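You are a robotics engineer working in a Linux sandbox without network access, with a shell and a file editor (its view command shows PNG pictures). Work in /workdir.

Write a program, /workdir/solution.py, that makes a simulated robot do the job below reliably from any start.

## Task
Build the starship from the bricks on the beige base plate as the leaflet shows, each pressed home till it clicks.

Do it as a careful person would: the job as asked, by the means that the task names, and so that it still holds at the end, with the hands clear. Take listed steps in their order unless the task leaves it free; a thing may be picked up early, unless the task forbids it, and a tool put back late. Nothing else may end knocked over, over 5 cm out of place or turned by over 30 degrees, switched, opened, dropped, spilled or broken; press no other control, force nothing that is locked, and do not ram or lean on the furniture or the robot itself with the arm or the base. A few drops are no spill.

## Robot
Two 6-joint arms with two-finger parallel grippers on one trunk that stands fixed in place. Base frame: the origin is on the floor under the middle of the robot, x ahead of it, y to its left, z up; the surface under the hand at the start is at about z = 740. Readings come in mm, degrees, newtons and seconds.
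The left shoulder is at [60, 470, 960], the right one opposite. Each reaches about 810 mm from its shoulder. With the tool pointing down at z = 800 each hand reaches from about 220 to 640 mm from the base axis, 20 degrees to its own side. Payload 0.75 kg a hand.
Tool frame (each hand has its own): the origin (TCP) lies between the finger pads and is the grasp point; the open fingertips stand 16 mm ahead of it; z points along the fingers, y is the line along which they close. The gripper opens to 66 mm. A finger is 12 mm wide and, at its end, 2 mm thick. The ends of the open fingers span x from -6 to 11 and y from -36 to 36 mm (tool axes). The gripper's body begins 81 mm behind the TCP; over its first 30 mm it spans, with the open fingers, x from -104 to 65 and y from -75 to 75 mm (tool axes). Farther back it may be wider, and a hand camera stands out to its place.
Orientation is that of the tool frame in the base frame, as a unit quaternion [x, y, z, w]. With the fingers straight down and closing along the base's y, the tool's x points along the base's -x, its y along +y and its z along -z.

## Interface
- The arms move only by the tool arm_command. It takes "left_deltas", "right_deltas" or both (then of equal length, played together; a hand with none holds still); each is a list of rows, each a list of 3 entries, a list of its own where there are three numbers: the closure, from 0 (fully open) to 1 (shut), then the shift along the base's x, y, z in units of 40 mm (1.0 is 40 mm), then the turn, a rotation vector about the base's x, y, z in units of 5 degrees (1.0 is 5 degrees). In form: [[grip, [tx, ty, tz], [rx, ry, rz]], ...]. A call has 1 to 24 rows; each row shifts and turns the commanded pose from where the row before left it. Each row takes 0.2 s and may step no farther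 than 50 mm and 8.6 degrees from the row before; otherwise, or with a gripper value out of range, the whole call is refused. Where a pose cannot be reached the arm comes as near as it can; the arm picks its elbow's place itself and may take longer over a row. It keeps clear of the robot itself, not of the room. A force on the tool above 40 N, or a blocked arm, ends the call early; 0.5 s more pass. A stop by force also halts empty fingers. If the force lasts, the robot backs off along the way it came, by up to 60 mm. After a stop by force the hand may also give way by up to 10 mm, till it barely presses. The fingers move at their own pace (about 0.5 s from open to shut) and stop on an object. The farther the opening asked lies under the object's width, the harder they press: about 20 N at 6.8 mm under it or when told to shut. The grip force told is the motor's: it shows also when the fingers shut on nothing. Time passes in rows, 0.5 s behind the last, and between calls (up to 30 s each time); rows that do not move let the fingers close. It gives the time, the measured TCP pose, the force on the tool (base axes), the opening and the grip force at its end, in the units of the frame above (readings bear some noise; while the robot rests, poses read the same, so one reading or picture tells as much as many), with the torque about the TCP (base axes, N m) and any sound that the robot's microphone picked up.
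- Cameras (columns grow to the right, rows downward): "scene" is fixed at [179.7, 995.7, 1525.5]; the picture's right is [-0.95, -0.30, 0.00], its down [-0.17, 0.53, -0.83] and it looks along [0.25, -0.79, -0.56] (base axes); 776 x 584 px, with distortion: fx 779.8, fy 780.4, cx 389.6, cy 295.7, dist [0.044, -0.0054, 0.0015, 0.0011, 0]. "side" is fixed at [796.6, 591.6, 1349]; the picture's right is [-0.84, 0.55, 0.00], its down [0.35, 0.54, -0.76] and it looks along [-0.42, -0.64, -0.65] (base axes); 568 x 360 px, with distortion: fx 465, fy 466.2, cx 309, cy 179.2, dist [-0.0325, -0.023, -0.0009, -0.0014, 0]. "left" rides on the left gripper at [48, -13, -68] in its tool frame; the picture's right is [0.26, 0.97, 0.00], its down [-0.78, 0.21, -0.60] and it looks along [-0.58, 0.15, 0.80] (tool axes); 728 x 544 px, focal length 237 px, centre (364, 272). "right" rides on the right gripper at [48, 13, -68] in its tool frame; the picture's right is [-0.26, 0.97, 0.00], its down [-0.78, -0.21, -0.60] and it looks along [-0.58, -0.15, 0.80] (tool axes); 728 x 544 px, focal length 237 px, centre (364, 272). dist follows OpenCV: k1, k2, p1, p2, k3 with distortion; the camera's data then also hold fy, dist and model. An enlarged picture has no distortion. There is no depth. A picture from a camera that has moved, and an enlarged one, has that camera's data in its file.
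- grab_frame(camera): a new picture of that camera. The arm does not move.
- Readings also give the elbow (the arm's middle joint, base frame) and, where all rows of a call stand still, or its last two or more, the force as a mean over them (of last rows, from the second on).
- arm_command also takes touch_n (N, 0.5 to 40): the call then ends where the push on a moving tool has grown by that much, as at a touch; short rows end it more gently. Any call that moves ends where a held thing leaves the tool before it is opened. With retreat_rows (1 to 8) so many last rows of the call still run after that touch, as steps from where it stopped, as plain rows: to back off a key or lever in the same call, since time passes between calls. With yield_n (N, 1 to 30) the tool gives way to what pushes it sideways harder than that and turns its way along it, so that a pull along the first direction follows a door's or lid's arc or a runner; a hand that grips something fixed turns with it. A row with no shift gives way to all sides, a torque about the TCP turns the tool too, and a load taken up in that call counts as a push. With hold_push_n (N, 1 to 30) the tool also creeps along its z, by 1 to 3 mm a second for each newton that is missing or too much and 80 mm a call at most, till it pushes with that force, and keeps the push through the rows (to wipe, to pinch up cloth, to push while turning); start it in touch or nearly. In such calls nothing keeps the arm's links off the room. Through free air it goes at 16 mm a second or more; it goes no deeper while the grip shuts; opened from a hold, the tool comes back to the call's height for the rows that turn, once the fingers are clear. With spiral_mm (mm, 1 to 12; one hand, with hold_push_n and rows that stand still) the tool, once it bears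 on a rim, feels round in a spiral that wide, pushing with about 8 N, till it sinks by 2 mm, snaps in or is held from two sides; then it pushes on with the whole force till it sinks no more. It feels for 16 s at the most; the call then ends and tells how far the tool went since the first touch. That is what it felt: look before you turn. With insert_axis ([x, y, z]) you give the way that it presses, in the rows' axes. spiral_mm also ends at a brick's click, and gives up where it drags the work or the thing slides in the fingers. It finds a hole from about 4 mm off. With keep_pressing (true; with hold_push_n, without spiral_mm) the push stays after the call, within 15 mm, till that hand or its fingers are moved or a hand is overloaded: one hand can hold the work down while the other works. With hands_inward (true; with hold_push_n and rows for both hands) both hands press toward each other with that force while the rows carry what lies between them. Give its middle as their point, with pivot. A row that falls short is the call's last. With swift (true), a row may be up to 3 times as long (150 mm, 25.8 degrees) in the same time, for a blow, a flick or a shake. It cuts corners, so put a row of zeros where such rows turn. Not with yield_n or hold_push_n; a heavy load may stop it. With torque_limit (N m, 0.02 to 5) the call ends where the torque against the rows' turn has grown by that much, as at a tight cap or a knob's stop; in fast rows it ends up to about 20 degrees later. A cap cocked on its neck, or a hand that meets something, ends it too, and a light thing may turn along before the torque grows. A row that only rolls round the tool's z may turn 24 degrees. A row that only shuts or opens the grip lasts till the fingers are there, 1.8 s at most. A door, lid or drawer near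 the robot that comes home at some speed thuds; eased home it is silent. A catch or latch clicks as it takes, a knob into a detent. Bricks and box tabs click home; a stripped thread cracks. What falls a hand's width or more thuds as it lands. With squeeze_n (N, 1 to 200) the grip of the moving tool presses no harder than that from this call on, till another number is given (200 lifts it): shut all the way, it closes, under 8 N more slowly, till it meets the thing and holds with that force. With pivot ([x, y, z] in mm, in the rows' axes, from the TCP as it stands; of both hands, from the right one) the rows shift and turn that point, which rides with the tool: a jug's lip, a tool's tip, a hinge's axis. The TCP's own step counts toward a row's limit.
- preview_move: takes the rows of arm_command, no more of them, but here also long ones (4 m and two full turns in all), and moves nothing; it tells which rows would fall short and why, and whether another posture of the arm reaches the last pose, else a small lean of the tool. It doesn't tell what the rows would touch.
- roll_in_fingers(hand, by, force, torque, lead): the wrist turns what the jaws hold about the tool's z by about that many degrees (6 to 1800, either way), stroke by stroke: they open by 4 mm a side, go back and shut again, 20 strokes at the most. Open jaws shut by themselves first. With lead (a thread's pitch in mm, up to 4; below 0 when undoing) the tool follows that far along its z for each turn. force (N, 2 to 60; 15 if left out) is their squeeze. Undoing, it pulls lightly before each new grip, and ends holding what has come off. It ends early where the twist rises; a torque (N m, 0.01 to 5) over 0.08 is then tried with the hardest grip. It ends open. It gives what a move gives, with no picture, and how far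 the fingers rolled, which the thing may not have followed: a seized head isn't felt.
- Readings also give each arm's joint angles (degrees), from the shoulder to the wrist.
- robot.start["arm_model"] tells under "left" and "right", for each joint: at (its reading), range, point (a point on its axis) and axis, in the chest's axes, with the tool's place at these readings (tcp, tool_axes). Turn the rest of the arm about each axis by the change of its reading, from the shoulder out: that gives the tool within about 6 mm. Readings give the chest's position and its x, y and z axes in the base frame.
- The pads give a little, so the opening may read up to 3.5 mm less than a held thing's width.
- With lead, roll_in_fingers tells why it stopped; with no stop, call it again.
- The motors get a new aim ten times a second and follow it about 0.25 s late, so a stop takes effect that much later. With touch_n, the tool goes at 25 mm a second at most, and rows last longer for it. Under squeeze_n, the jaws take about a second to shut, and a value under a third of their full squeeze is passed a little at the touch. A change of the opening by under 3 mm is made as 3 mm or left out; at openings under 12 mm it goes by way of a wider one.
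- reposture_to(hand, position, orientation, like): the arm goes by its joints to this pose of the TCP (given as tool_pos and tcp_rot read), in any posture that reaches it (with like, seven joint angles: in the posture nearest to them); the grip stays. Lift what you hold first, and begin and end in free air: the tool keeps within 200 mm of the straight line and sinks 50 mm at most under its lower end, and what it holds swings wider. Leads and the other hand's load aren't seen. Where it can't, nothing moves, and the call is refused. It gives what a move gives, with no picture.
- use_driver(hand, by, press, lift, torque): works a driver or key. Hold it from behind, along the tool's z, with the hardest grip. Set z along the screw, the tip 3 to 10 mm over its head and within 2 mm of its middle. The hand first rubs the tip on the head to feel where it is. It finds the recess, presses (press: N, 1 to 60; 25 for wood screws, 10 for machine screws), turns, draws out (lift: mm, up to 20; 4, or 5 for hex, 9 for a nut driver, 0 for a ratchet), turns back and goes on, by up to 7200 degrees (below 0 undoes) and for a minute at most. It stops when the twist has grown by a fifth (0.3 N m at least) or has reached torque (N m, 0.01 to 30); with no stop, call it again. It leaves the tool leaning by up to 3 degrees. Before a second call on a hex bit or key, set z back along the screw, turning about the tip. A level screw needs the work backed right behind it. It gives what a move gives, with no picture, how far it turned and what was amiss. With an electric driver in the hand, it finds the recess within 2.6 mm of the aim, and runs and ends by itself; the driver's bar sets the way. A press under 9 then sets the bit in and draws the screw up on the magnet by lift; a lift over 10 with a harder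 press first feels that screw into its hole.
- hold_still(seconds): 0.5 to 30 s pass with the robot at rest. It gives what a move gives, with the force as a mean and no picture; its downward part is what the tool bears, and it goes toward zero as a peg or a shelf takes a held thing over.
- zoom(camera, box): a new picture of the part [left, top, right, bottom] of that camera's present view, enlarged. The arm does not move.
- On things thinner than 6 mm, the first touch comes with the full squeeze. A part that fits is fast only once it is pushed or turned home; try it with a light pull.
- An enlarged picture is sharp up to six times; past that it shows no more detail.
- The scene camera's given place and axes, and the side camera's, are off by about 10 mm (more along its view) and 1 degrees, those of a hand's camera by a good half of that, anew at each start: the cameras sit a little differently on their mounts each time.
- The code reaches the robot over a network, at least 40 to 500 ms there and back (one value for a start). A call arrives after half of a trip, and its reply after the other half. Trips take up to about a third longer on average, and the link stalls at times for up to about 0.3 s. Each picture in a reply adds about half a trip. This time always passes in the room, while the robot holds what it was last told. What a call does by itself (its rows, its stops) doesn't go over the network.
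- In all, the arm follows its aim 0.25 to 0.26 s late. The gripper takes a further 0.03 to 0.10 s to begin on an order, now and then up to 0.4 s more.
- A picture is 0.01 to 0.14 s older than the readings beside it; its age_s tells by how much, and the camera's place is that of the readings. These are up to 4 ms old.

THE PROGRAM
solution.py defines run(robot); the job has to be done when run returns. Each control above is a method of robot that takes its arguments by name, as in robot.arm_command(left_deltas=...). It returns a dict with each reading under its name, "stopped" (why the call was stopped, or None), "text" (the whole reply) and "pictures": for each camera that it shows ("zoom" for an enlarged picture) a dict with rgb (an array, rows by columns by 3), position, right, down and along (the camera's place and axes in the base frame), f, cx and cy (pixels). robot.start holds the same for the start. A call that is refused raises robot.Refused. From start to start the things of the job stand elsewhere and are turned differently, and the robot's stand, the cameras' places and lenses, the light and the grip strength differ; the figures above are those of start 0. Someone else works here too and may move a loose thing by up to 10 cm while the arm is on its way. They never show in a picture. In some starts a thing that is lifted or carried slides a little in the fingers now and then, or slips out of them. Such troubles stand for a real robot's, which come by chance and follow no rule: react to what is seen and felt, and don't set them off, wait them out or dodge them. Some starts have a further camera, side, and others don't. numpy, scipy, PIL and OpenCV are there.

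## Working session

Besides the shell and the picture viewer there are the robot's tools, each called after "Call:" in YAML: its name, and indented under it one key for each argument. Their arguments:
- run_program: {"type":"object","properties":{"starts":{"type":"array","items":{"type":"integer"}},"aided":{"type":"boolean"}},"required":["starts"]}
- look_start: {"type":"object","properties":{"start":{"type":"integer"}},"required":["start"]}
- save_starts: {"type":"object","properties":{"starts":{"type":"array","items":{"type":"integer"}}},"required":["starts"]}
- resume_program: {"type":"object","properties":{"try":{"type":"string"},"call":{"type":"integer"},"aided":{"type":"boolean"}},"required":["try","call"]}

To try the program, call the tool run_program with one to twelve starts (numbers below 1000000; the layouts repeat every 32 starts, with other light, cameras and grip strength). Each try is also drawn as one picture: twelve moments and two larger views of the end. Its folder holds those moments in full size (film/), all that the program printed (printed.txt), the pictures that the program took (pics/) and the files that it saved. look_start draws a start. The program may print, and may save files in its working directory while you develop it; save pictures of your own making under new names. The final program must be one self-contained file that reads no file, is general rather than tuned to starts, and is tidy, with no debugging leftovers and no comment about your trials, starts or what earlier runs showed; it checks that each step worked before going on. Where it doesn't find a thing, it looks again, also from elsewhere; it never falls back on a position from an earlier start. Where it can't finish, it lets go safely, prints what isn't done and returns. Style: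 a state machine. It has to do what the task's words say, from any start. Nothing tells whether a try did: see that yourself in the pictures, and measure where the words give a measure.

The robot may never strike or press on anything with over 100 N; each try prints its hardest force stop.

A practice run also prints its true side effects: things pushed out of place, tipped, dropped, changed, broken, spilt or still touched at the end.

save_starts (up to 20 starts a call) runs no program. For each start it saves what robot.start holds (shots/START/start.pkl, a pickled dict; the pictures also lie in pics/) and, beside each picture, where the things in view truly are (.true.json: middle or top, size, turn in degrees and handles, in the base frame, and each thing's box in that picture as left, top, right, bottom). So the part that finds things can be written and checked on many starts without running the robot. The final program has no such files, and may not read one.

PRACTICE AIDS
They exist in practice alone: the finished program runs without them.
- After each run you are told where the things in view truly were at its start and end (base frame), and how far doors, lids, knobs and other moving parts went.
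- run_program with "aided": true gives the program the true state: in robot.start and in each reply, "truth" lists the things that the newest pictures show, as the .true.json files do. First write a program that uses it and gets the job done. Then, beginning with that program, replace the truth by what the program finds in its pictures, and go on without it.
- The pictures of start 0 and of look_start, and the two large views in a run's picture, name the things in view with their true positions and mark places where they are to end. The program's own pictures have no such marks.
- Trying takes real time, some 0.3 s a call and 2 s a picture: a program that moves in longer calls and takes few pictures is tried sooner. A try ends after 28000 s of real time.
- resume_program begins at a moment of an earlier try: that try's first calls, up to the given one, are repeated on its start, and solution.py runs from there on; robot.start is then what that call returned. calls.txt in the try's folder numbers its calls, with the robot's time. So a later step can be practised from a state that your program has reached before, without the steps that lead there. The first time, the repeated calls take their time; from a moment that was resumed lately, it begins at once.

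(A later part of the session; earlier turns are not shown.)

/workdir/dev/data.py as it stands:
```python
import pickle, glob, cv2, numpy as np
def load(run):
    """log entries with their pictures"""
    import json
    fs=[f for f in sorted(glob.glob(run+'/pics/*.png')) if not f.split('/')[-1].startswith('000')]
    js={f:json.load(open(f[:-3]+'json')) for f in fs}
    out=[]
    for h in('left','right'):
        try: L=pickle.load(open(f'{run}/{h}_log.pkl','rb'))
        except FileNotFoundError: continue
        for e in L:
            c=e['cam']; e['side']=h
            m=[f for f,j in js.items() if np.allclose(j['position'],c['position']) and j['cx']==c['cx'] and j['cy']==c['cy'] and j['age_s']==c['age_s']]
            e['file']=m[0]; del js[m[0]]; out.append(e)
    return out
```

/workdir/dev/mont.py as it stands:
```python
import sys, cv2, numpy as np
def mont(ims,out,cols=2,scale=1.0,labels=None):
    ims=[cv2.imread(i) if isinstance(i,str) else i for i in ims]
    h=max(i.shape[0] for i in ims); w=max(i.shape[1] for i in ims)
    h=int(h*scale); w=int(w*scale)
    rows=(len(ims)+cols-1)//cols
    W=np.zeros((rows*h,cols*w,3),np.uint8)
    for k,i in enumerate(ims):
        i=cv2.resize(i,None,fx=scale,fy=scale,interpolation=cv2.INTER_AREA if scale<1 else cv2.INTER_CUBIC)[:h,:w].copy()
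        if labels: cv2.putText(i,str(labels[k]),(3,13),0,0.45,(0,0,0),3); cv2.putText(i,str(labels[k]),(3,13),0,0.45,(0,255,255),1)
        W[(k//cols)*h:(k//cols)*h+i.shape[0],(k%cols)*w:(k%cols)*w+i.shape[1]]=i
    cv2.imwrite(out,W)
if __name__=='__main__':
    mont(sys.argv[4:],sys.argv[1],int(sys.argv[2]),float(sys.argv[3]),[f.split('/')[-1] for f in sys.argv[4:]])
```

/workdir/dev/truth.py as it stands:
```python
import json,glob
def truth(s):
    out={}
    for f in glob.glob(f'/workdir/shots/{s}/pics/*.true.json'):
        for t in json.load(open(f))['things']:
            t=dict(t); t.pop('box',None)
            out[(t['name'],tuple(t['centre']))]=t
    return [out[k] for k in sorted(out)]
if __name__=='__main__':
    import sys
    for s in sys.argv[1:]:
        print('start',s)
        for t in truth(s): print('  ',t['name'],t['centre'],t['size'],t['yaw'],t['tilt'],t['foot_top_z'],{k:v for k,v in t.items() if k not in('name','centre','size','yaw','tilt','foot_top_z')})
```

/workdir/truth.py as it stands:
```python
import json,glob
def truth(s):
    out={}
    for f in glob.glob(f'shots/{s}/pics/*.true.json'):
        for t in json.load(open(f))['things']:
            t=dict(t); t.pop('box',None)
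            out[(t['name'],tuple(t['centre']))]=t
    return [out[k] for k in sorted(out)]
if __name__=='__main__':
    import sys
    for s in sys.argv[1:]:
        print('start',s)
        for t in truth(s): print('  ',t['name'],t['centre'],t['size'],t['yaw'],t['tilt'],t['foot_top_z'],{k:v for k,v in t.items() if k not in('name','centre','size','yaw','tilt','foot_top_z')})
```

```bash
cd /workdir; ls runs | tail -30; for s in 6 13 7; do echo ==== $s; grep -v "^\[[0-9]*\]    \(seat\|id\|hold\)" runs/026_start$s/log.txt | cut -c1-170 | sed -n '1,200p' | tail -75; done
```

```text
017_start6
018_start0
018_start6
019_start6
020_start0
020_start6
021_start1
021_start11
021_start12
021_start13
021_start17
021_start18
021_start2
021_start21
021_start26
021_start9
022_start0
022_start13
022_start9
023_start13
023_start6
024_start13
024_start6
024_start7
025_start13
025_start6
025_start7
026_start13
026_start6
026_start7
==== 6
[64]       hand [ 0.2  0.2 -0.2] meant [1.6 1.5 0.6] joints [  6.   8. -13. -24.   8.  29.]
[65]  drag2   off [-0.72 -0.47  0.32] rot [14.7 -5.3 -0. ] low -0.72 plate [-0.1 -0.1 -0.1] pl 0.79 0.88  Fz 0.1 
[66]       hand [1.  1.1 0.1] meant [1.7 1.5 0.6] joints [ -2.   7.  -7.  15. -34. -24.]
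[67]  drag2   off [0.41 0.15 0.57] rot [14.7 -5.7 -0.1] low -0.48 plate [-0.3  0.3  0. ] pl 0.79 0.89  Fz 0.6 
[68]       hand [ 0.2  0.4 -0.1] meant [1.  1.  0.4] joints [  7.   6.  -7. -26.  -4.  34.]
[69]  drag2   off [0.43 0.16 0.56] rot [14.8 -5.8 -0.1] low -0.50 plate [0.2 0.3 0.2] pl 0.78 0.90  Fz -0.5 
[71]  level   off [0.02 0.07 1.37] rot [-0.3  1.1 -0.2] low 0.76 plate [ 0.4  0.9 -1. ] pl 0.81 0.98  Fz 4.3 
[71] ENGAGED
[72]    push 14.0 F [6.7, 7.9, 12.8]
[74]  rock14  off [0.05 0.03 0.54] rot [ 0.1  1.2 -0.1] low 0.19 plate [-1.1 -1.3 -0.1] pl 0.81 0.98  Fz 13.3 
[75]    push 20.0 F [7.2, 7.7, 18.5]
[77]  rock20  off [0.02 0.03 0.18] rot [-0.   1.3 -0.1] low -0.18 plate [-1.9 -1.7  0.2] pl 0.81 0.98  Fz 16.3 
[78]      HEARD click
[78]    push 28.0 F [11.6, 10.8, 24.2]
[80]  rock28  off [ 0.05  0.02 -0.08] rot [ 0.   0.4 -0.1] low -0.21 plate [-2.4 -2.6 -0.1] pl 0.80 0.98  Fz 23.2 
[81]    push 3.0 F [5.9, 6.9, 3.9]
[83] INSPECT t=129 white 2x4 for 1 at [ 429. -128.  755.]: right cost 1.0 tilt 0 heading -32 twist 0 opening 24
[85] GRASP t=132 white 2x4 for 1 at [ 434. -131.  754.]: right cost 1.0 tilt 0 heading -32 twist 0 opening 24 corr [ 0.1 -0.1 -0.4]
[91]    settle True 0 [ 0.7  0.1 -0.1  0.1 -0.3  0. ]
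[92] WEIGH t=140 
[94] APPROACH t=142 cost 1.6
[96] ===== 2x4 heading 0 cell -179 bearing 46 tilt 0
[99]    signs [-1  1]
[100] TILT     off [-1.2   1.55  0.59] rot [-8.3 -6.5  0.2] low -0.18 plate [-0.6 -0.4  0.1] pl 0.80 0.94  Fz 4.7 
[101]       hand [ 0.1 -0.3 -0.1] meant [ 2.2 -2.6  0. ] joints [ 3.  0.  1. -2. -5. -9.]
[102]  drag4   off [-1.15  1.44  0.59] rot [-8.5 -6.9  0.3] low -0.21 plate [ 0.  -0.2 -0.2] pl 0.83 0.83  Fz 3.1 
[103]       hand [ 0.1 -0.1  0.2] meant [ 2.1 -2.4  0. ] joints [  2.  -1.  -1.  -4.   4. -17.]
[104]  drag4   off [-1.14  1.42  0.63] rot [-8.5 -6.8  0.5] low -0.17 plate [-0.2 -0.   0. ] pl 0.84 0.84  Fz 4.5 
[105]       hand [ 0.2 -0.2  0.2] meant [ 2.1 -2.4  0. ] joints [ 3. -4.  5. -1. -4.  1.]
[106]  drag4   off [-1.15  1.4   0.62] rot [-8.5 -6.8  0.6] low -0.18 plate [-0.1 -0.  -0.1] pl 0.83 0.84  Fz 5.1 
[109]    signs [-1  1]
[110] TILT     off [-1.42  0.85  0.32] rot [-10.3  -6.2   0.1] low -0.53 plate [-0.5 -0.3  0.1] pl 0.81 0.95  Fz 8.3 
[111]       hand [ 2.9 -2.5  0. ] meant [ 2.4 -1.9  0. ] joints [38. -0. -1.  1. 13. 28.]
[112]  drag0   off [-0.15 -0.14  0.6 ] rot [-10.   -6.9  -0.3] low -0.28 plate [ 1.7 -1.2  0.3] pl 0.84 0.83  Fz -1.0 
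[114]  level   off [-0.02  0.05  0.93] rot [ 0.2 -0.7 -0.2] low 0.86 plate [-1.2 -1.8 -0.2] pl 0.80 0.90  Fz 5.6 
[114] ENGAGED
[115]    push 14.0 F [-0.4, -0.4, 12.3]
[117]  rock14  off [-0.18 -0.01  0.34] rot [-0.9  0.9  0.2] low -0.03 plate [ 0.2  0.2 -0. ] pl 0.80 0.90  Fz 10.8 
[118]    push 20.0 F [0.1, 0.1, 17.8]
[119]      HEARD click
[120]  rock20  off [-0.21 -0.03 -0.3 ] rot [-0.8  1.1  0.1] low -0.71 plate [0.4 0.5 0.3] pl 0.80 0.89  Fz 16.2 
[121]    push 3.0 F [-2.0, -2.4, 1.6]
[123] INSPECT t=176 white 2x3 for 1 at [ 425. -338.  755.]: right cost 7.9 tilt -14 heading 49 twist 0 opening 24
[125] GRASP t=180 white 2x3 for 1 at [ 427. -340.  754.]: right cost 7.9 tilt -14 heading 49 twist 0 opening 24 corr [ 0.2  0.  -1. ]
[136]    settle False 5 [ 0.4 -1.2  0.6 -0.9  0.2  0.2]
[137] WEIGH t=193 
[139] Traceback (most recent call last):
  File "solution.py", line 2266, in run
    try: b.run()
         ~~~~~^^
  File "solution.py", line 1693, in run
    state = state()
  File "solution.py", line 2179, in g
    def g(self, *a, **k): return f(inner, self, *a, **k)
                                 ~^^^^^^^^^^^^^^^^^^^^^^
  File "solution.py", line 2258, in _
    r = inner(self)
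  File "solution.py", line 2017, in weigh
    if cost > SET_DOWN and cost > self.planner.setting_down(arm, brick, self.held, plan.part)[0]:
                                  ~~~~~~~~~~~~~~~~~~~~~~~~~^^^^^^^^^^^^^^^^^^^^^^^^^^^^^^^^^^
  File "solution.py", line 2179, in g
    def g(self, *a, **k): return f(inner, self, *a, **k)
                                 ~^^^^^^^^^^^^^^^^^^^^^^
  File "solution.py", line 2242, in _
    r = inner(self, arm, *a); log('   setting_down %.1f' % r[0], r[1][:3, 3].round(), 'tilt %d heading %d' % (tilt_of(r[1]), heading_of(-r[1][:3, 0]))); return r
  File "solution.py", line 1616, in setting_down
    places, room = self.scene.free_spots()
                   ~~~~~~~~~~~~~~~~~~~~~^^
  File "solution.py", line 1388, in free_spots
    free = np.uint8(~(self.taken() | self.clutter | self.rim))
                      ~~~~~~~~~~~~~^~~~~~~~~~~~~~
TypeError: unsupported operand type(s) for |: 'bool' and 'NoneType'

[139] built 2 t=195 real=383 grasp=3 missed=0 set_down=0 dropped=0 search=0 land=0 rub=0 press=0 tamp=0 stop=0
[139] {'reposture_to': 5, 'reposture_to#': 6, 'arm_command': 320, 'arm_command#': 84, 'zoom': 36, 'zoom#': 49} cpu 22 16:10:20
==== 13
[0] started 16:03:57
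[0] CALIBRATE_CAMERAS t=0 
[5]    camera True [ 2.9 -2.7  8.  -0.3  1.   0.1]
[8]    camera True [ 7.6  0.5 -1.8  0.   1.3  0.1]
[8] CALIBRATE_ARMS t=9 
[34] INSPECT t=70 white 2x4 for 1 at [ 530. -251.  755.]: right cost 2.9 tilt 10 heading 87 twist 0 opening 24
[38] GRASP t=82 white 2x4 for 1 at [ 533. -242.  754.]: right cost 2.9 tilt 10 heading 87 twist 0 opening 24 corr [-0.  -0.1  0.2]
[47]    settle True 3 [ 0.5  0.5 -0.1  1.3  0.2 -0.6]
[48] WEIGH t=95 
[50] APPROACH t=97 cost 2.1
[52] ===== 2x4 heading 79 cell 79 bearing 46 tilt 9
[54] FLAT     off [-0.64 -4.41  1.55] rot [ 0.7 -1.2  0.2] low 1.10 plate [ 0.9 -0.2 -0.1] pl 0.76 0.97  Fz 8.1 
[55]       hand [-1.3  1.8 -0.1] meant [1.4 2.1 0. ] joints [  6. -54. 111.   5. -61. -26.]
[56]  drag-1  off [-0.99 -4.41  1.64] rot [0.3 0.6 0.4] low 1.44 plate [-0.3  0.2  0.1] pl 0.76 0.98  Fz 6.9 
[57]       hand [-2.1 -0.8 -0. ] meant [-1.4 -2.1 -0. ] joints [-16. -16.  31.  -5.   3.  -9.]
[58]  drag3   off [-1.24 -7.86  1.83] rot [0.2 0.8 0.3] low 1.57 plate [-0.6  0.5  0. ] pl 0.75 0.98  Fz 1.2 
[59]       hand [1.7 1.6 4. ] meant [1.4 2.1 0. ] joints [ 30. -47.  15. -23.   8.  47.]
[60]  drag0   off [ 1.67 -8.25  5.53] rot [-0.   0.8  0.2] low 5.30 plate [-0.1  0.1  0. ] pl 0.76 0.94  Fz 0.0 
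[63]    signs [-1 -1]
[64] TILT     off [-0.62 -2.43  2.7 ] rot [14.8 -3.   0.4] low 1.77 plate [ 0.9 -0.7 -0.8] pl 0.75 0.80  Fz 7.8 
[65]       hand [-1.5  1.2  0.4] meant [1.6 3.4 0. ] joints [ 20. -31.  44. -59.   8.  28.]
[66]  drag4   off [-1.02 -3.36  2.42] rot [14.1 -3.1  0.2] low 1.53 plate [0.1 0.3 0.1] pl 0.76 0.97  Fz 1.8 
[67]       hand [0.2 4.  1.2] meant [2.  4.4 0.1] joints [ 53. -45.  55. -61.  11.  30.]
[68]  drag4   off [ 0.16 -1.47  2.91] rot [14.  -2.5  0.6] low 2.05 plate [ 0.3 -0.   0.2] pl 0.77 0.95  Fz 0.8 
[69]       hand [-0.7  2.2  1.2] meant [1.  2.5 0. ] joints [ 32. -35.  38. -57.  17.  33.]
[70]  drag4   off [ 0.48 -1.4   3.76] rot [13.7 -1.8  0.8] low 2.95 plate [ 0.  -0.1 -0. ] pl 0.76 0.97  Fz 0.2 
[73]    signs [ 1 -1]
[74] TILT     off [ 3.86 -3.58  2.72] rot [ 7.   8.  -0.6] low 1.94 plate [ 0.2 -0.4 -0.1] pl 0.74 0.99  Fz 5.4 
[77]    signs [-1  1]
[78] TILT     off [-0.38  0.58  0.64] rot [-9.4 -9.2  1. ] low -0.33 plate [ 0.9 -0.   1.2] pl 0.75 0.92  Fz 7.9 
[79]       hand [ 1.3 -0.7  3.2] meant [ 1.4 -1.6  0.6] joints [ -3. -31.  -0.  18.  -9.  -0.]
[80]  drag2   off [ 2.2  -2.22  3.88] rot [-9.6 -9.4  0.6] low 2.90 plate [-0.3  0.  -0.1] pl 0.76 0.86  Fz 1.0 
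[83]    signs [-1  1]
[84] TILT     off [-2.    0.42  1.12] rot [-13.6  -4.4   0.3] low 0.18 plate [0.1 0.4 0.3] pl 0.74 0.84  Fz 4.4 
[85]       hand [ 3.3 -0.6  2.6] meant [ 3.  -1.4  0.8] joints [  5. -24.   8.  11. -76.   8.]
[86]  drag2   off [ 2.22 -1.96  4.45] rot [-14.4  -4.9   0.1] low 3.45 plate [-0.  -0.  -0.1] pl 0.77 0.93  Fz 0.0 
[88] built 0 t=151 real=242 grasp=1 missed=0 set_down=0 dropped=0 search=0 land=0 rub=0 press=0 tamp=0 stop=0
[88] {'reposture_to': 6, 'reposture_to#': 6, 'arm_command': 184, 'arm_command#': 50, 'zoom': 34, 'zoom#': 32} cpu 17 16:08:00
==== 7
[0] started 16:03:57
[0] CALIBRATE_CAMERAS t=0 
[5]    camera True [-2.8  3.1  5.9 -0.5 -0.2 -0. ]
[8]    camera True [ -5.3 -10.3   7.7   0.6   0.2   0.3]
[8] CALIBRATE_ARMS t=8 
[34] INSPECT t=69 white 2x4 for 1 at [350. -77. 755.]: right cost 3.5 tilt 10 heading 11 twist 0 opening 24
[35]      travel miss [-2.9 -0.1 -5.7  0.4  1.2 -0.1] joints [ 16. -19. 125.  -1.  75.  14.]
[38] GRASP t=80 white 2x4 for 1 at [350. -80. 754.]: right cost 3.5 tilt 10 heading 11 twist 0 opening 24 corr [ 0.2  0.  -0.4]
[49]    settle False 5 [-0.1  0.1 -1.1 -0.8 -1.4 -0.3]
[50] WEIGH t=95 
[52] APPROACH t=97 cost 3.5
[53]      travel miss [ 1.3  3.5  6.8  0.4 -0.5  0.1] joints [48. 53. 55. -5. 65. 47.]
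[54] ===== 2x4 heading 2 cell -178 bearing 47 tilt 9
[56] FLAT     off [-6.52 -2.84  2.01] rot [-0.   0.1 -0. ] low 1.98 plate [-0.6 -0.6 -0.1] pl 0.75 0.98  Fz 6.3 
[57]       hand [ 0.  -0.1  0.1] meant [ 1.8 -1.8 -0. ] joints [ 3.  1. -5. -5.  6. 57.]
[58]  drag-1  off [-6.54 -2.69  2.03] rot [ 0.1 -0.  -0.5] low 2.01 plate [0.2 0.2 0. ] pl 0.75 0.98  Fz 6.1 
[59]       hand [-3.2  0.1  1.5] meant [-1.8  1.8  0. ] joints [-25.   4. -35.   5. -10.  -0.]
[60]  drag3   off [-9.64 -2.62  3.34] rot [-0.5  0.2 -0.7] low 3.22 plate [-0.2  0.   0.1] pl 0.74 0.98  Fz -0.4 
[61]       hand [ 0.7 -1.7  2.7] meant [ 1.8 -1.8 -0. ] joints [ 19.  -8. -39.  -7.  46.   4.]
[62]  drag0   off [-9.32 -4.25  5.86] rot [-0.4  0.4 -0.6] low 5.68 plate [0.2 0.1 0. ] pl 0.74 0.98  Fz -0.4 
[65]    signs [-1 -1]
[66] TILT     off [-2.35 -1.97 39.97] rot [11.2 -1.8  0.5] low 39.29 plate [-1.5 -1.7  0.4] pl 0.73 0.99  Fz 4.4 
[67]       hand [3.7 3.8 6.5] meant [3.3 3.  0. ] joints [  -1. -222.  318.   10.  -11.  -55.]
[68]  drag0   off [ 1.08  1.7  46.86] rot [12.1 -2.2  0.9] low 46.12 plate [ 0.4  0.4 -0.3] pl 0.77 0.99  Fz -2.2 
[71]    signs [-1  1]
[72] TILT     off [-5.8  -2.35 13.13] rot [-8.6 -7.4  0.1] low 12.30 plate [ 0.6  1.2 -0.4] pl 0.72 0.98  Fz 1.5 
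[75]    signs [-1  1]
[76] TILT     off [-2.7   0.21 11.34] rot [-10.9  -5.9   0.6] low 10.47 plate [0.1 0.1 0.1] pl 0.73 0.98  Fz 2.3 
[77]       hand [ 3.8  0.1 -0.5] meant [ 3.7 -1.2 -0.4] joints [ 21.  -7.  15.   4.  61. -46.]
[78]  drag2   off [ 1.11 -0.09 10.27] rot [-11.   -5.8   1.5] low 9.40 plate [0.1 0.  0.2] pl 0.76 0.97  Fz -2.8 
[81]    signs [-1  1]
[82] TILT     off [4.14 4.66 2.68] rot [-13.7  -4.4   0.1] low 1.74 plate [-0.1  0.4 -0.3] pl 0.73 0.98  Fz 5.1 
[84] built 0 t=144 real=159 grasp=1 missed=0 set_down=0 dropped=0 search=0 land=0 rub=0 press=0 tamp=0 stop=0
[84] {'reposture_to': 6, 'reposture_to#': 6, 'arm_command': 112, 'arm_command#': 49, 'zoom': 23, 'zoom#': 29} cpu 16 16:06:37
```

```bash
cd /workdir; sed -n '52,72p' runs/026_start7/calls.txt | cut -c1-700; echo; sed -n '52,64p' runs/026_start13/calls.txt | cut -c1-500
```

```text
52 98.2 s zoom
53 102.0 s arm_command
54 102.2 s zoom
55 105.8 s arm_command
56 106.0 s zoom
57 108.1 s arm_command
58 108.3 s zoom
59 110.6 s arm_command
60 110.8 s zoom
61 113.1 s arm_command
62 113.2 s zoom
63 114.7 s arm_command
64 116.2 s arm_command
65 118.4 s arm_command
66 118.5 s zoom
67 121.1 s arm_command
68 121.2 s zoom
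69 122.6 s arm_command
70 124.3 s arm_command
71 127.4 s arm_command
72 127.6 s zoom

52 102.1 s zoom
53 106.0 s arm_command
54 106.3 s zoom
55 108.5 s arm_command
56 108.7 s zoom
57 110.9 s arm_command
58 111.1 s zoom
59 113.4 s arm_command
60 113.7 s zoom
61 115.1 s arm_command
62 116.6 s arm_command
63 118.5 s arm_command
64 118.8 s zoom
```

```bash
cd /workdir; cat dev/env.py dev/dry.py; python3 - <<'E'
import pickle,numpy as np
np.set_printoptions(precision=2,suppress=True,linewidth=200)
for s in (7,13,6):
    P=pickle.load(open(f'runs/026_start{s}/pics.pkl','rb'))
    print(s)
    for p in P:
        if p['n']>50 and p['n']<90: print(p['n'],p['tag'],p['joints'],p['tool'][:3,3])
    print(P[-1]['offsets'])
E
```

```text
import glob, pickle, json, time, sys, os
for _f in sorted(glob.glob('/workdir/src/*.py')): exec(compile(open(_f).read(),_f,'exec'))
from data import load
from mont import mont
from truth import truth
np.set_printoptions(precision=2,suppress=True,linewidth=170)
def campose(c):
    return pose(Rotation.from_matrix(np.array([c['right'],c['down'],c['along']]).T).as_matrix(),c['position'])
def pic_of(e):
    c=e['cam']; return Picture(cv2.imread(e['file'])[...,::-1].copy(),c['f'],(c['cx']-0.5,c['cy']-0.5),campose(c))
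def reading(e):
    h=e['side']; return pose(Rotation.from_quat(e['last'][h+'_tcp_rot']).as_matrix(),e['last'][h+'_tool_pos'])
def draw(pic,parts,where,im=None,col=(255,0,255),blockers=(),gain=1):
    if im is None: im=np.clip(np.float32(pic.rgb[...,::-1])*gain,0,255).astype(np.uint8).copy()
    P=visible_edges(pic,parts,where,blockers)[0]
    for u in pic.project(apply(where,P)):
        x,y=np.round(u).astype(int)
        if 0<=x<im.shape[1] and 0<=y<im.shape[0]: im[y,x]=col; im[y,min(x+1,im.shape[1]-1)]=col
    return im
def run_pics(folder):
    metas=pickle.load(open(folder+'/pics.pkl','rb')); files=sorted(glob.glob(folder+'/pics/*_zoom.png'),key=lambda f:int(os.path.basename(f).split('_')[0]))
    for m,f in zip(metas,files): m['file']=f
    return metas
def picture_of(m):
    p=Picture(brightened(cv2.imread(m['file'])[...,::-1]),m['focal'],m['centre'],m['camera'])
    return p.without([apply(m["tool"],finger_corners(m["opening"],k,65.0)) for k in (-1,1)],0.5)
    for side in (-1,1):
        c=p.project(apply(m['tool'],finger_corners(m['opening'],side,45.0))); o=cv2.convexHull(np.int32(c.clip(-9999,9999)))
        cv2.fillConvexPoly(p.free,o,0); cv2.polylines(p.free,[o],True,0,int(p.focal/60)+1)
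    return p
def fingers_of(m): return [(Solid(finger_corners(m['opening'],s,45.0),spacing=99),m['tool'],0.5) for s in (-1,1)]
def shape_named(n):
    return next(s for s in SHAPES.values() if s.form+str(s.length)==n)

import pickle,os,sys,types
os.chdir('/tmp'); src=open('/workdir/solution.py').read(); m=types.ModuleType('s'); sys.modules['s']=m; exec(compile(src,'s','exec'),m.__dict__); globals().update({k:v for k,v in m.__dict__.items() if k[:2]!='__'})
st=pickle.load(open('/workdir/shots/6/start.pkl','rb'))
class R:
    start=st; t=0
    def arm_command(self,**k): R.t+=3; return dict(st,stopped=None,time=R.t)
b=Builder(R()); B[0]=b; b.scene.plate=pose(None,(460,0,752.2)); b.cell=LEAFLET[0].cell; b.held=inverse(pose(tool_rotation(0),(0,0,14)))
b.plan=Plan(b.arm,Brick('white',SHAPES['2x4'],np.eye(4)),LEAFLET[0],None,None,0,0,False)
Builder.watch=lambda s,w=False:True
7
52 weigh [55.32 34.45 91.7  -5.49 45.17 46.93] [352.62 -78.52 797.93]
54 approach [48.32 52.78 54.85 -4.8  64.64 46.59] [463.77 -47.04 803.68]
56 FLAT [48.35 56.68 53.07 -5.45 61.48 47.14] [470.31 -41.43 774.81]
58  drag-1 [48.37 56.64 53.17 -5.56 61.47 47.71] [470.16 -41.75 774.74]
60  drag3 [48.1  56.7  52.8  -5.5  61.35 47.69] [473.44 -41.95 776.1 ]
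62  drag0 [48.29 56.62 52.47 -5.63 61.75 47.72] [472.81 -40.46 778.63]
66 TILT [ 50.93  68.53  22.11 -11.07  90.38  45.4 ] [468.15 -36.78 814.17]
68  drag0 [ 50.93  66.28  25.32 -10.97  90.26  44.85] [464.59 -40.64 821.06]
72 TILT [43.84 53.9  56.14  8.24 59.64 37.48] [472.83 -45.53 787.47]
76 TILT [43.56 50.93 62.84  9.67 53.39 35.65] [469.11 -49.33 785.56]
78  drag2 [43.81 50.87 63.05  9.67 53.9  35.26] [465.24 -49.33 784.7 ]
82 TILT [43.39 48.32 70.52 11.51 45.74 34.58] [461.95 -55.29 776.46]
[ 0.08  0.31 -0.18 -1.79  1.14  2.15]
13
52 approach [ 43.66  52.19  55.48   4.64  65.98 -34.11] [467.89 -49.73 809.07]
54 FLAT [ 43.2   55.5   56.05   4.93  61.81 -34.59] [472.28 -51.68 774.02]
56  drag-1 [ 43.18  55.43  56.2    5.01  61.76 -34.93] [472.02 -51.93 774.04]
58  drag3 [ 42.91  55.84  55.32   4.94  62.42 -35.07] [474.78 -53.19 774.13]
60  drag0 [ 43.11  55.92  54.42   4.7   63.04 -34.71] [475.5  -50.57 777.86]
64 TILT [ 38.19  60.99  46.43  19.37  72.7  -42.1 ] [475.14 -53.54 775.54]
66  drag4 [ 38.31  61.35  45.6   18.73  73.42 -41.68] [475.55 -53.9  775.5 ]
68  drag4 [ 38.74  61.66  44.72  18.08  74.16 -41.28] [473.83 -51.87 776.11]
70  drag4 [ 38.96  62.12  43.56  17.44  75.08 -40.81] [473.85 -51.21 776.68]
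74 TILT [ 42.84  70.38  25.6    6.26  86.92 -32.2 ] [475.75 -43.7  775.79]
78 TILT [ 45.15  46.45  75.93   1.25  38.29 -33.01] [463.21 -51.29 776.19]
80  drag2 [ 44.98  46.49  75.23   1.53  38.6  -33.2 ] [466.26 -49.85 779.49]
84 TILT [ 47.87  47.14  74.33 -10.51  41.33 -22.17] [461.26 -51.09 776.16]
86  drag2 [ 47.78  47.2   73.72 -10.17  40.93 -22.46] [464.38 -47.62 779.32]
[ 0.46 -0.13  0.17  0.96 -1.17 -3.14]
6
51 approach [48.5  54.68 49.89 -5.14 70.28 52.17] [466.08 -40.93 809.88]
53 FLAT [48.39 56.3  53.72 -5.79 64.58 53.14] [464.95 -45.6  774.89]
55  drag-1 [48.44 56.25 53.93 -5.97 64.25 53.43] [465.05 -45.34 774.52]
57  drag3 [48.47 56.25 53.94 -5.99 64.31 53.68] [464.77 -45.38 774.5 ]
59  drag0 [48.66 56.15 54.09 -5.89 64.26 53.82] [462.9  -44.07 774.7 ]
63 TILT [45.75 46.92 74.29  1.97 39.75 48.61] [465.19 -49.83 776.09]
65  drag2 [45.79 46.91 74.31  1.77 39.74 48.85] [465.15 -49.87 776.06]
67  drag2 [45.75 46.92 74.34  1.96 39.32 48.57] [465.94 -49.02 776.31]
69  drag2 [45.82 46.9  74.33  1.69 39.25 48.89] [466.09 -48.73 776.59]
71  level [48.37 57.9  50.65 -5.69 66.29 52.99] [468.3  -42.08 774.13]
74  rock14 [48.22 57.34 51.9  -5.32 65.44 53.24] [467.28 -43.59 773.44]
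77  rock20 [48.06 56.69 53.35 -4.82 64.54 53.2 ] [465.58 -45.39 772.52]
80  rock28 [47.84 55.95 55.19 -4.17 63.44 53.12] [463.17 -48.14 770.63]
85 inspect [42.19 40.46 78.47  1.75 61.65 77.88] [ 431.17 -130.65  802.85]
89 grasp [41.54 43.39 77.75  1.65 59.78 77.68] [ 436.93 -133.57  780.35]
[ 0.25  0.19  0.03 -1.69 -0.94 -3.7 ]
```

```bash
cd /workdir; grep -n "spiral\|hold_push\|yield_n" dev/*.py | cut -c1-260; ls runs
```

```text
003_start6
004_start6
005_start12
005_start6
005_start7
006_start0
006_start1
006_start11
006_start13
006_start15
006_start17
006_start18
006_start2
006_start21
006_start26
006_start31
006_start9
007_start13
007_start6
007_start7
008_start0
008_start13
008_start6
009_start0
009_start10
009_start7
010_start0
011_start0
011_start13
011_start6
012_start0
012_start6
012_start7
013_start6
014_start13
014_start6
015_start0
015_start13
015_start6
016_start0
016_start6
016_start7
017_start0
017_start6
018_start0
018_start6
019_start6
020_start0
020_start6
021_start1
021_start11
021_start12
021_start13
021_start17
021_start18
021_start2
021_start21
021_start26
021_start9
022_start0
022_start13
022_start9
023_start13
023_start6
024_start13
024_start6
024_start7
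025_start13
025_start6
025_start7
026_start13
026_start6
026_start7
```

```bash
cd /workdir; grep -rl "spiral\|hold_push" --include=*.py --include=*.txt . | head -20; echo ---; grep -n "touch_n" dev/*.py | cut -c1-200 | head; echo ---; for d in runs/0{08,09,10,11,12,13,14,15}_*; do echo $d $(ls $d); done; head -c 1500 runs/008_start6/printed.txt
```

```text
./runs/008_start6/log.txt
./runs/008_start6/solution.py
./runs/008_start0/log.txt
./runs/008_start0/solution.py
./runs/008_start13/log.txt
./runs/008_start13/solution.py
---
dev/exp2.py:16:    a.glide(shifted(a.tool, [0, 0, -50]), stride=3, pause=0, touch_n=6); rec('touch')
---
runs/008_start0 calls.txt film film.png log.txt pics pics.pkl printed.txt solution.py
runs/008_start13 calls.txt film film.png log.txt pics pics.pkl printed.txt solution.py
runs/008_start6 calls.txt film film.png log.txt pics pics.pkl printed.txt solution.py
runs/009_start0 calls.txt film film.png ident.pkl log.txt pics printed.txt solution.py
runs/009_start10 calls.txt film film.png ident.pkl log.txt pics printed.txt solution.py
runs/009_start7 calls.txt film film.png ident.pkl log.txt pics printed.txt solution.py
runs/010_start0 calls.txt film film.png ident.pkl log.txt pics printed.txt solution.py
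runs/011_start0 calls.txt film film.png log.txt moves.pkl pics pics.pkl printed.txt solution.py
runs/011_start13 calls.txt film film.png log.txt moves.pkl pics pics.pkl printed.txt solution.py
runs/011_start6 calls.txt film film.png log.txt moves.pkl pics pics.pkl printed.txt solution.py
runs/012_start0 calls.txt film film.png log.txt moves.pkl pics pics.pkl printed.txt solution.py
runs/012_start6 calls.txt film film.png log.txt moves.pkl pics pics.pkl printed.txt solution.py
runs/012_start7 calls.txt film film.png log.txt moves.pkl pics pics.pkl printed.txt solution.py
runs/013_start6 calls.txt film film.png ident.pkl log.txt pics printed.txt solution.py
runs/014_start13 calls.txt film film.png ident.pkl log.txt pics printed.txt solution.py
runs/014_start6 calls.txt film film.png ident.pkl log.txt pics printed.txt solution.py
runs/015_start0 calls.txt film film.png log.txt moves.pkl pics pics.pkl printed.txt solution.py
runs/015_start13 calls.txt film film.png log.txt moves.pkl pics pics.pkl printed.txt solution.py
runs/015_start6 calls.txt film film.png log.txt moves.pkl pics pics.pkl printed.txt solution.py
```

```bash
cd /workdir; grep -n "spiral\|hold_push" runs/008_start6/solution.py | cut -c1-260; n=$(grep -n "spiral" runs/008_start6/solution.py | head -1 | cut -d: -f1); sed -n "$((n-30)),$((n+25))p" runs/008_start6/solution.py | cut -c1-220; for s in 0 6 13; do echo == $s; cut -c1-330 runs/008_start$s/log.txt | tail -32; done
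```

```text
995:                a.send([np.zeros(6)] * 8, hold_push_n=[5, 12, 20, 28][k], insert_axis=[0, 0, -1]); rel('push')
999:            a.send([np.zeros(6)] * 2, hold_push_n=20, spiral_mm=2.5, insert_axis=[0, 0, -1]); rel('spiral'); log(a.reply['text'][:600] if n == 2 else '')
    parts = [(PLATE, np.eye(4))]
    todo = [t for t in a.reply['truth'] if 'base' not in t['name'] and t['tilt'] == 0]
    cells = [(-24, -32), (-24, 0), (-24, 32), (24, -32), (24, 0), (24, 32)]
    n = 0
    for t in todo:
        if n >= 4: break
        shape = shape_of(t['name']); spot = np.array(t['centre'], float)
        if shape.length == 6: continue
        cell = pose(None, (cells[n][0] + 4 * (shape.length % 2), cells[n][1], HEIGHT / 2))
        b = facing(pose(turn(Z * t['yaw']), spot), a.chain.bearing(spot), max(2, shape.symmetry))
        tilts = [k for k in range(0, 30, 5) if max(a.chain.stretch(w @ grip_pose(k)) for w in (b, plate @ cell)) < MAX_STRETCH]
        if not tilts or spot[0] > 580: continue
        log('==== tilt', tilts[0]); got = pick(a, t, tilts[0])
        if got is None: a.glide(shifted(a.tool, [0, 0, 60])); continue
        shape, held = got; n += 1
        if held[0, 0] > 0: cell = cell @ pose(turn(Z * 180))
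        goal = lambda lift: plate @ shifted(cell, [0, 0, lift]) @ inverse(held)
        a.swing(goal(90)); a.glide(goal(35), pause=2)
        held, plate = observe(a, shape, held, plate, parts, cell, 65)
        a.glide(goal(6)); settle(a, goal(6), 1.0)
        held, plate = observe(a, shape, held, plate, parts, cell)
        settle(a, goal(3), 0.4); state(a, 'hover')
        held, plate = observe(a, shape, held, plate, parts, cell)
        def rel(tag): log('  ' + tag, difference(inverse(plate) @ a.tool @ held, cell)); state(a, tag)
        if n % 2:
            for k in range(4):
                a.send([np.zeros(6)] * 8, hold_push_n=[5, 12, 20, 28][k], insert_axis=[0, 0, -1]); rel('push')
                log(a.reply['text'][:0])
                if 'click' in a.reply['text']: break
        else:
            a.send([np.zeros(6)] * 2, hold_push_n=20, spiral_mm=2.5, insert_axis=[0, 0, -1]); rel('spiral'); log(a.reply['text'][:600] if n == 2 else '')
        held, plate = observe(a, shape, held, plate, parts, cell)
        where = a.tool @ held
        a.move_fingers(26); rel('open')
        a.send([[0, 0, 20, 0, 0, 0]] * 2 + [np.zeros(6)])
        TAG[0] = 'after'; p = a.look(apply(plate @ cell, box_corners([-35, -35, -5], [35, 35, 5])))
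        f = fit_pose(p, [(shape, np.eye(4))], where, [3] * 3 + [4] * 3, [2, 1.2, .8, .5, .4, .3])
        g = fit_plate(p, parts, plate, [(shape, f.pose, 1.0)]); plate = g.pose
        p.meta.update(shape=shape.form + str(shape.length), fit=f.pose, plate=plate)
        log('  after %.2f %.2f' % (f.share, g.share), difference(inverse(plate) @ f.pose, cell))
        parts.append((shape, inverse(plate) @ f.pose))
        a.send([[0, 0, 30, 0, 0, 0]] * 2)
== 0
[145]   push F [-3.7, 3.5, 20.1] M [0.27, 0.11, -0.01] w 14.8 20.3 t 190.2
[145] 
[146]   push [ 2.49  1.71  6.03 -3.65 -2.3  -0.36]
[146]   push F [-9.7, 7.8, 29.3] M [0.35, 0.09, 0.03] w 15.0 20.1 t 192.5
[146] 
[147]   in hand 0.77 0.88 [ 0.06 -0.04 -0.31 -0.99  0.01  0.12]
[147]   plate 0.16 0.15 [ 21.46 -12.96   0.62  -1.64  -3.57  -0.31] brick-cell [-22.1    1.92   7.71  -3.03   1.61  -0.06]
[148]   open [-22.07  -1.86   6.17  -3.05   1.83  -0.51]
[148]   open F [-10.6, 8.5, 27.7] M [0.31, -0.14, 0.07] w 25.6 0.1 t 194.3
[150]   after 0.32 0.12 [-24.28  25.07  12.51   1.13   3.77   0.72]
[151] ==== tilt 25
[154] brick white two-by-two sloped brick share 0.83 0.80 [ 3.68 -4.58 -0.5 ] tilt 0.4 t 0.1
[162]   settle [3.83 2.81 2.37 1.84 1.9  1.82 1.48] [-0.62  0.79 -2.45  0.15  0.26  0.16]
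[163]   gripped F [6.2, -8.7, 0.5] M [0.1, 0.1, 0.06] w 15.1 20.0 t 210.6
[167]   in hand 0.73 0.69 [-0.15  0.84  1.26  0.71 -0.15  0.06]
[167]   plate 0.10 0.06 [-20.85  12.68   0.9    0.19  -0.21   0.71] brick-cell [23.86  0.61 31.81 -0.97  0.06 -0.98]
[169]   settle [1.13 0.56] [ 0.11 -0.53 -0.02 -0.   -0.07 -0.09]
[170]   in hand 0.79 0.74 [-0.06 -0.04  0.09 -0.79 -0.2  -0.4 ]
[170]   plate 0.15 0.09 [ 9.3  20.02  0.91 -0.39  1.23  1.52] brick-cell [  0.56 -23.37   3.53   1.49  -1.02  -1.05]
[176]   settle [23.24  4.49  1.75  1.83  1.92  1.59  1.31] [ 0.61  1.12 -0.66 -0.05 -0.1   0.12]
[176]   hover F [-2.3, 3.3, 2.5] M [0.01, 0.06, 0.01] w 15.1 20.2 t 225.7
[177]   in hand 0.77 0.71 [ 0.01 -0.01  0.01 -0.32 -0.08 -0.13]
[177]   plate 0.52 0.43 [-12.5   15.08   3.36   4.19  -0.84   4.56] brick-cell [14.48 -8.62  2.11 -3.94 -1.16 -4.2 ]
[178]    reply {'the left tool went since the first touch': [0.5, -1.2, -0.8]}
[178]   spiral [17.04 -9.6  -4.34 -4.24 -2.28 -5.36]
[178]   spiral F [-6.4, 5.0, 10.5] M [0.01, -0.14, -0.02] w 15.1 19.7 t 243.9
[178] 
[179]   in hand 0.71 0.63 [-0.05  0.02 -0.42 -3.2   1.93  0.44]
[179]   plate 0.71 0.42 [-21.65  10.14   0.2    0.    -0.04   0.03] brick-cell [ 40.25 -10.06  -3.3   -1.15  -0.43  -4.48]
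[180]   open [ 40.6  -13.    -3.52  -1.05  -0.41  -4.63]
[180]   open F [-6.5, 4.1, 11.6] M [-0.06, -0.05, 0.05] w 25.6 0.1 t 246.0
[182]   after 0.71 0.88 [ 48.   -10.09  -3.26  -0.18   0.02  -5.  ]
== 6
[138]   push F [-6.9, -7.0, 19.2] M [-0.29, 0.14, -0.12] w 14.8 32.6 t 169.5
[138] 
[139]   push [ 26.23  25.8  -24.91   2.14  -6.73   1.74]
[139]   push F [-9.7, -11.3, 27.4] M [-0.4, 0.13, -0.12] w 14.8 32.7 t 171.7
[139] 
[140]   in hand 0.48 0.41 [-0.38 -0.24  0.53  2.83  3.48 -1.13]
[140]   plate 0.21 0.21 [-23.51  -0.61  -2.01  -0.07   0.6    0.29] brick-cell [ 50.39  25.43 -24.26  -0.96  -3.94   1.1 ]
[141]   open [ 49.64  29.43 -25.9   -0.79  -4.13   2.1 ]
[141]   open F [-6.5, -5.7, 25.9] M [-0.48, -0.1, -0.01] w 25.5 0.0 t 173.3
[143]   after 0.32 0.18 [ 51.15   1.43 -23.07  -1.74  -4.49   2.5 ]
[144] ==== tilt 15
[147] brick white two-by-four brick share 0.90 0.93 [ 3.55 -5.48 -2.03] tilt 0.4 t 0.1
[149]   settle [0.34] [-0.06  0.18  0.64  0.03 -0.11  0.12]
[150]   gripped F [-2.7, -3.2, 3.4] M [0.05, -0.11, 0.04] w 14.4 32.6 t 182.5
[154]   in hand 0.84 0.95 [ 0.4   0.19 -0.55 -0.33  0.38  0.19]
[154]   plate 0.12 0.48 [-7.78 16.21  0.78 -1.37  1.99 -0.36] brick-cell [  4.71 -17.32  34.77   1.94  -1.44   0.63]
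[161]   settle [4.28 5.48 6.63 6.02 7.02 7.16 7.22] [ -4.59  -3.39 -10.11  -0.44   0.6    0.26]
[162]   in hand 0.84 0.94 [-0.   -0.03 -0.01  0.09 -0.01  0.12]
[162]   plate 0.14 0.18 [-0.01 22.82  4.42  4.41  3.63 -1.44] brick-cell [ -3.75 -26.43  -2.23  -4.99  -2.86   1.64]
[168]   settle [26.33 17.85 16.71 21.32 18.25 18.84 18.75] [-13.94 -12.28  -5.44   0.04   0.1    0.21]
[168]   hover F [9.3, 7.5, -2.5] M [0.0, 0.07, 0.01] w 14.4 33.3 t 201.3
[169]   in hand 0.87 0.96 [ 0.    0.01 -0.02  0.08 -0.07  0.  ]
[169]   plate 0.13 0.29 [-0.24  6.8   0.51 -0.83 -0.15 -1.19] brick-cell [-12.1  -19.62  -2.16   0.76   0.34   1.41]
[170]    reply {'the right tool went since the first touch': [0.2, -0.2, -0.9]}
[170]   spiral [ -6.17 -16.38 -19.79   2.76  -1.96  -0.71]
[170]   spiral F [-9.6, -10.6, 12.1] M [-0.09, 0.03, 0.01] w 14.4 33.0 t 221.2
[170] 
[171]   in hand 0.79 0.90 [-0.21 -0.16 -0.02  1.49 -2.24 -0.34]
[171]   plate 0.20 0.27 [-22.45   1.52  -0.61   0.72  -2.27  -1.07] brick-cell [ 16.29 -17.35 -18.36   0.33  -1.85  -0.02]
[172]   open [ 15.9  -15.99 -20.82   0.21  -1.97  -0.18]
[172]   open F [-8.8, -8.8, 10.4] M [-0.08, 0.02, 0.0] w 25.8 1.0 t 222.9
[174]   after 0.89 0.21 [ 39.06 -19.44 -17.39  -9.4   -3.    -1.11]
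== 13
[98]   open F [0.0, 0.1, 0.8] M [-0.09, 0.07, -0.02] w 25.7 0.0 t 142.6
[100]   after 0.68 0.10 [-49.73  -1.91   7.71  -2.21   1.33   0.44]
[101] ==== tilt 0
[104] brick white two-by-four brick share 0.82 0.89 [ 3.48  8.08 -0.93] tilt 0.3 t 0.1
[107]   settle [1.96 0.66] [ 0.1   0.62 -0.19  0.02  0.02 -0.15]
[108]   gripped F [1.8, 1.3, -0.3] M [-0.05, 0.14, -0.01] w 14.9 21.5 t 154.2
[112]   in hand 0.67 0.83 [ 0.9   0.02  0.65 -0.49  0.93  0.31]
[112]   plate 0.16 0.28 [ 1.23  0.31 -1.37  1.25 -0.43 -0.08] brick-cell [ 0.43 -0.62 35.87  0.62  2.1  -0.19]
[117]   settle [1.19 1.42 1.32 1.23 0.78] [ 0.09  0.68 -0.69  0.02  0.05  0.22]
[118]   in hand 0.69 0.88 [-0.13 -0.07  0.3   0.11 -1.28 -0.04]
[118]   plate 0.16 0.24 [ 0.87  0.37 -2.02 -2.18 -0.02 -0.46] brick-cell [ 0.61 -1.55  6.54  0.55 -3.4   0.7 ]
[124]   settle [2.18 2.17 2.35 2.35 2.34 2.35 2.32] [ 2.08 -0.03  2.16  0.16 -0.29 -0.17]
[124]   hover F [4.7, 2.9, 6.5] M [-0.22, 0.24, -0.05] w 14.9 21.1 t 172.7
[125]   in hand 0.64 0.80 [ 0.03 -0.02 -0.12 -0.19  0.88 -0.05]
[125]   plate 0.16 0.22 [ 0.76  0.23  0.    0.09  0.07 -0.57] brick-cell [ 1.03 -3.5   5.34 -0.09  0.7   0.47]
[126]   push [ 0.01 -1.54  5.14 -0.11  0.68  0.46]
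[126]   push F [3.8, 3.2, 6.9] M [-0.16, 0.19, 0.04] w 14.9 20.9 t 175.5
[126] 
[127]   push [ 1.2  -2.02  4.7  -0.3   0.38  0.51]
[127]   push F [-1.9, -2.8, 13.0] M [-0.17, 0.21, 0.01] w 14.9 21.0 t 177.9
[127] 
[128]   push [ 3.49 -2.88  4.4  -0.57 -0.16  0.53]
[128]   push F [-7.6, -9.4, 20.6] M [-0.2, 0.21, 0.02] w 14.9 21.0 t 180.2
[128] 
[129]   push [ 9.07 -5.42  3.87 -1.26 -1.53  0.55]
[129]   push F [-8.8, -11.4, 29.2] M [-0.26, 0.3, -0.02] w 14.9 20.8 t 182.6
[129] 
[130]   in hand 0.57 0.73 [ 0.21  0.11 -1.06 -1.4   2.21 -0.23]
[130]   plate 0.32 0.07 [17.95  1.99 -0.67 -3.06 -1.02 -3.47] brick-cell [ 0.78  7.82  6.24  2.   -2.01  4.21]
[131]   open [-0.11  7.7   3.62  1.83 -2.26  4.13]
[131]   open F [-6.9, -9.3, 26.4] M [-0.12, 0.13, -0.02] w 25.7 0.0 t 184.5
[133]   after 0.15 0.12 [-12.45  13.69   2.5    2.57   0.08   5.6 ]
```

```bash
cd /workdir/dev; python3 - <<'E'
from env import *
for r in ('011_start13','015_start13','012_start7','012_start6'):
    M=pickle.load(open(f'../runs/{r}/moves.pkl','rb'))
    print(r,len(M),type(M[0]), list(M[0].keys()) if isinstance(M[0],dict) else [type(x) for x in M[0]])
st=pickle.load(open('../shots/13/start.pkl','rb'))
print(st['arm_model']['right']); print({k:v for k,v in st.items() if k.startswith(('right','chest'))})
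st=pickle.load(open('../shots/6/start.pkl','rb'))
print(st['arm_model']['right'])
E
```

```text
011_start13 140 <class 'dict'> ['n', 'side', 'start', 'path', 'aim0', 'aim', 'end', 'kw', 'ok', 'slack', 'F', 'elbow']
015_start13 99 <class 'dict'> ['n', 'side', 'start', 'path', 'aim0', 'aim', 'end', 'kw', 'ok', 'slack', 'F', 'elbow']
012_start7 40 <class 'dict'> ['n', 'side', 'start', 'path', 'aim0', 'aim', 'end', 'kw', 'ok', 'slack', 'F', 'elbow']
012_start6 40 <class 'dict'> ['n', 'side', 'start', 'path', 'aim0', 'aim', 'end', 'kw', 'ok', 'slack', 'F', 'elbow']
{'at': [51.43, 13.41, 0.0, 77.54, 0.0, 90.04, 51.11], 'range': [[-175.0, 175.0], [-104.0, 70.0], [0.0, 0.0], [2.0, 178.0], [-175.0, 175.0], [-105.0, 126.0], [-175.0, 175.0]], 'point': [[60.0, -470.0, -48.0], [60.0, -470.0, 0.0], [60.0, -470.0, 0.0], [139.5, -370.3, 278.0], [264.2, -213.9, 274.7], [326.5, -135.8, 273.0], [325.4, -137.2, 168.3]], 'axis': [[0.0, 0.0, 1.0], [-0.7819, 0.6234, 0.0], [0.0, 0.0, 0.0], [-0.7819, 0.6234, 0.0], [0.6234, 0.7818, -0.0167], [-0.7819, 0.6234, 0.0], [-0.0109, -0.0136, -0.9998]], 'slides': [False, False, False, False, False, False, False], 'tcp': [324.4, -138.5, 73.3], 'tool_axes': [[-0.9999, -0.0047, 0.0102], [-0.0049, 0.9999, -0.0136], [-0.0101, -0.0136, -0.9999]]}
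{'right_tool_pos': [324.4, -138.8, 1033.4], 'right_tcp_rot': [-0.003, 1.0, -0.007, -0.005], 'right_force': [0.8, 0.2, -1.2], 'right_ft_torque': [-0.02, -0.03, -0.01], 'right_grip_width': 66.0, 'right_grip_force': 0.1, 'right_joint angles': [51.4, 13.4, 0.0, 77.5, 0.0, 90.0, 51.1], 'right_elbow': [139.1, -370.2, 1237.9], 'chest position': [0.0, 0.1, 960.0], 'chest axes': [[1.0, 0.0, 0.0], [0.0, 1.0, 0.0], [0.0, 0.0, 1.0]]}
{'at': [40.86, 8.23, 0.0, 89.23, -0.05, 83.46, 40.62], 'range': [[-175.0, 175.0], [-104.0, 70.0], [0.0, 0.0], [2.0, 178.0], [-175.0, 175.0], [-105.0, 126.0], [-175.0, 175.0]], 'point': [[60.0, -470.0, -48.0], [60.0, -470.0, 0.0], [60.0, -470.0, 0.0], [137.1, -403.3, 288.4], [287.0, -273.6, 262.4], [362.0, -208.7, 249.4], [360.8, -209.9, 144.7]], 'axis': [[0.0, 0.0, 1.0], [-0.6542, 0.7563, 0.0], [0.0, 0.0, 0.0], [-0.6542, 0.7563, 0.0], [0.7499, 0.6487, -0.13], [-0.6543, 0.7562, -0.0008], [-0.0117, -0.0112, -0.9999]], 'slides': [False, False, False, False, False, False, False], 'tcp': [359.8, -211.0, 49.7], 'tool_axes': [[-0.9999, -0.0034, 0.0109], [-0.0035, 0.9999, -0.0111], [-0.0109, -0.0112, -0.9999]]}
```

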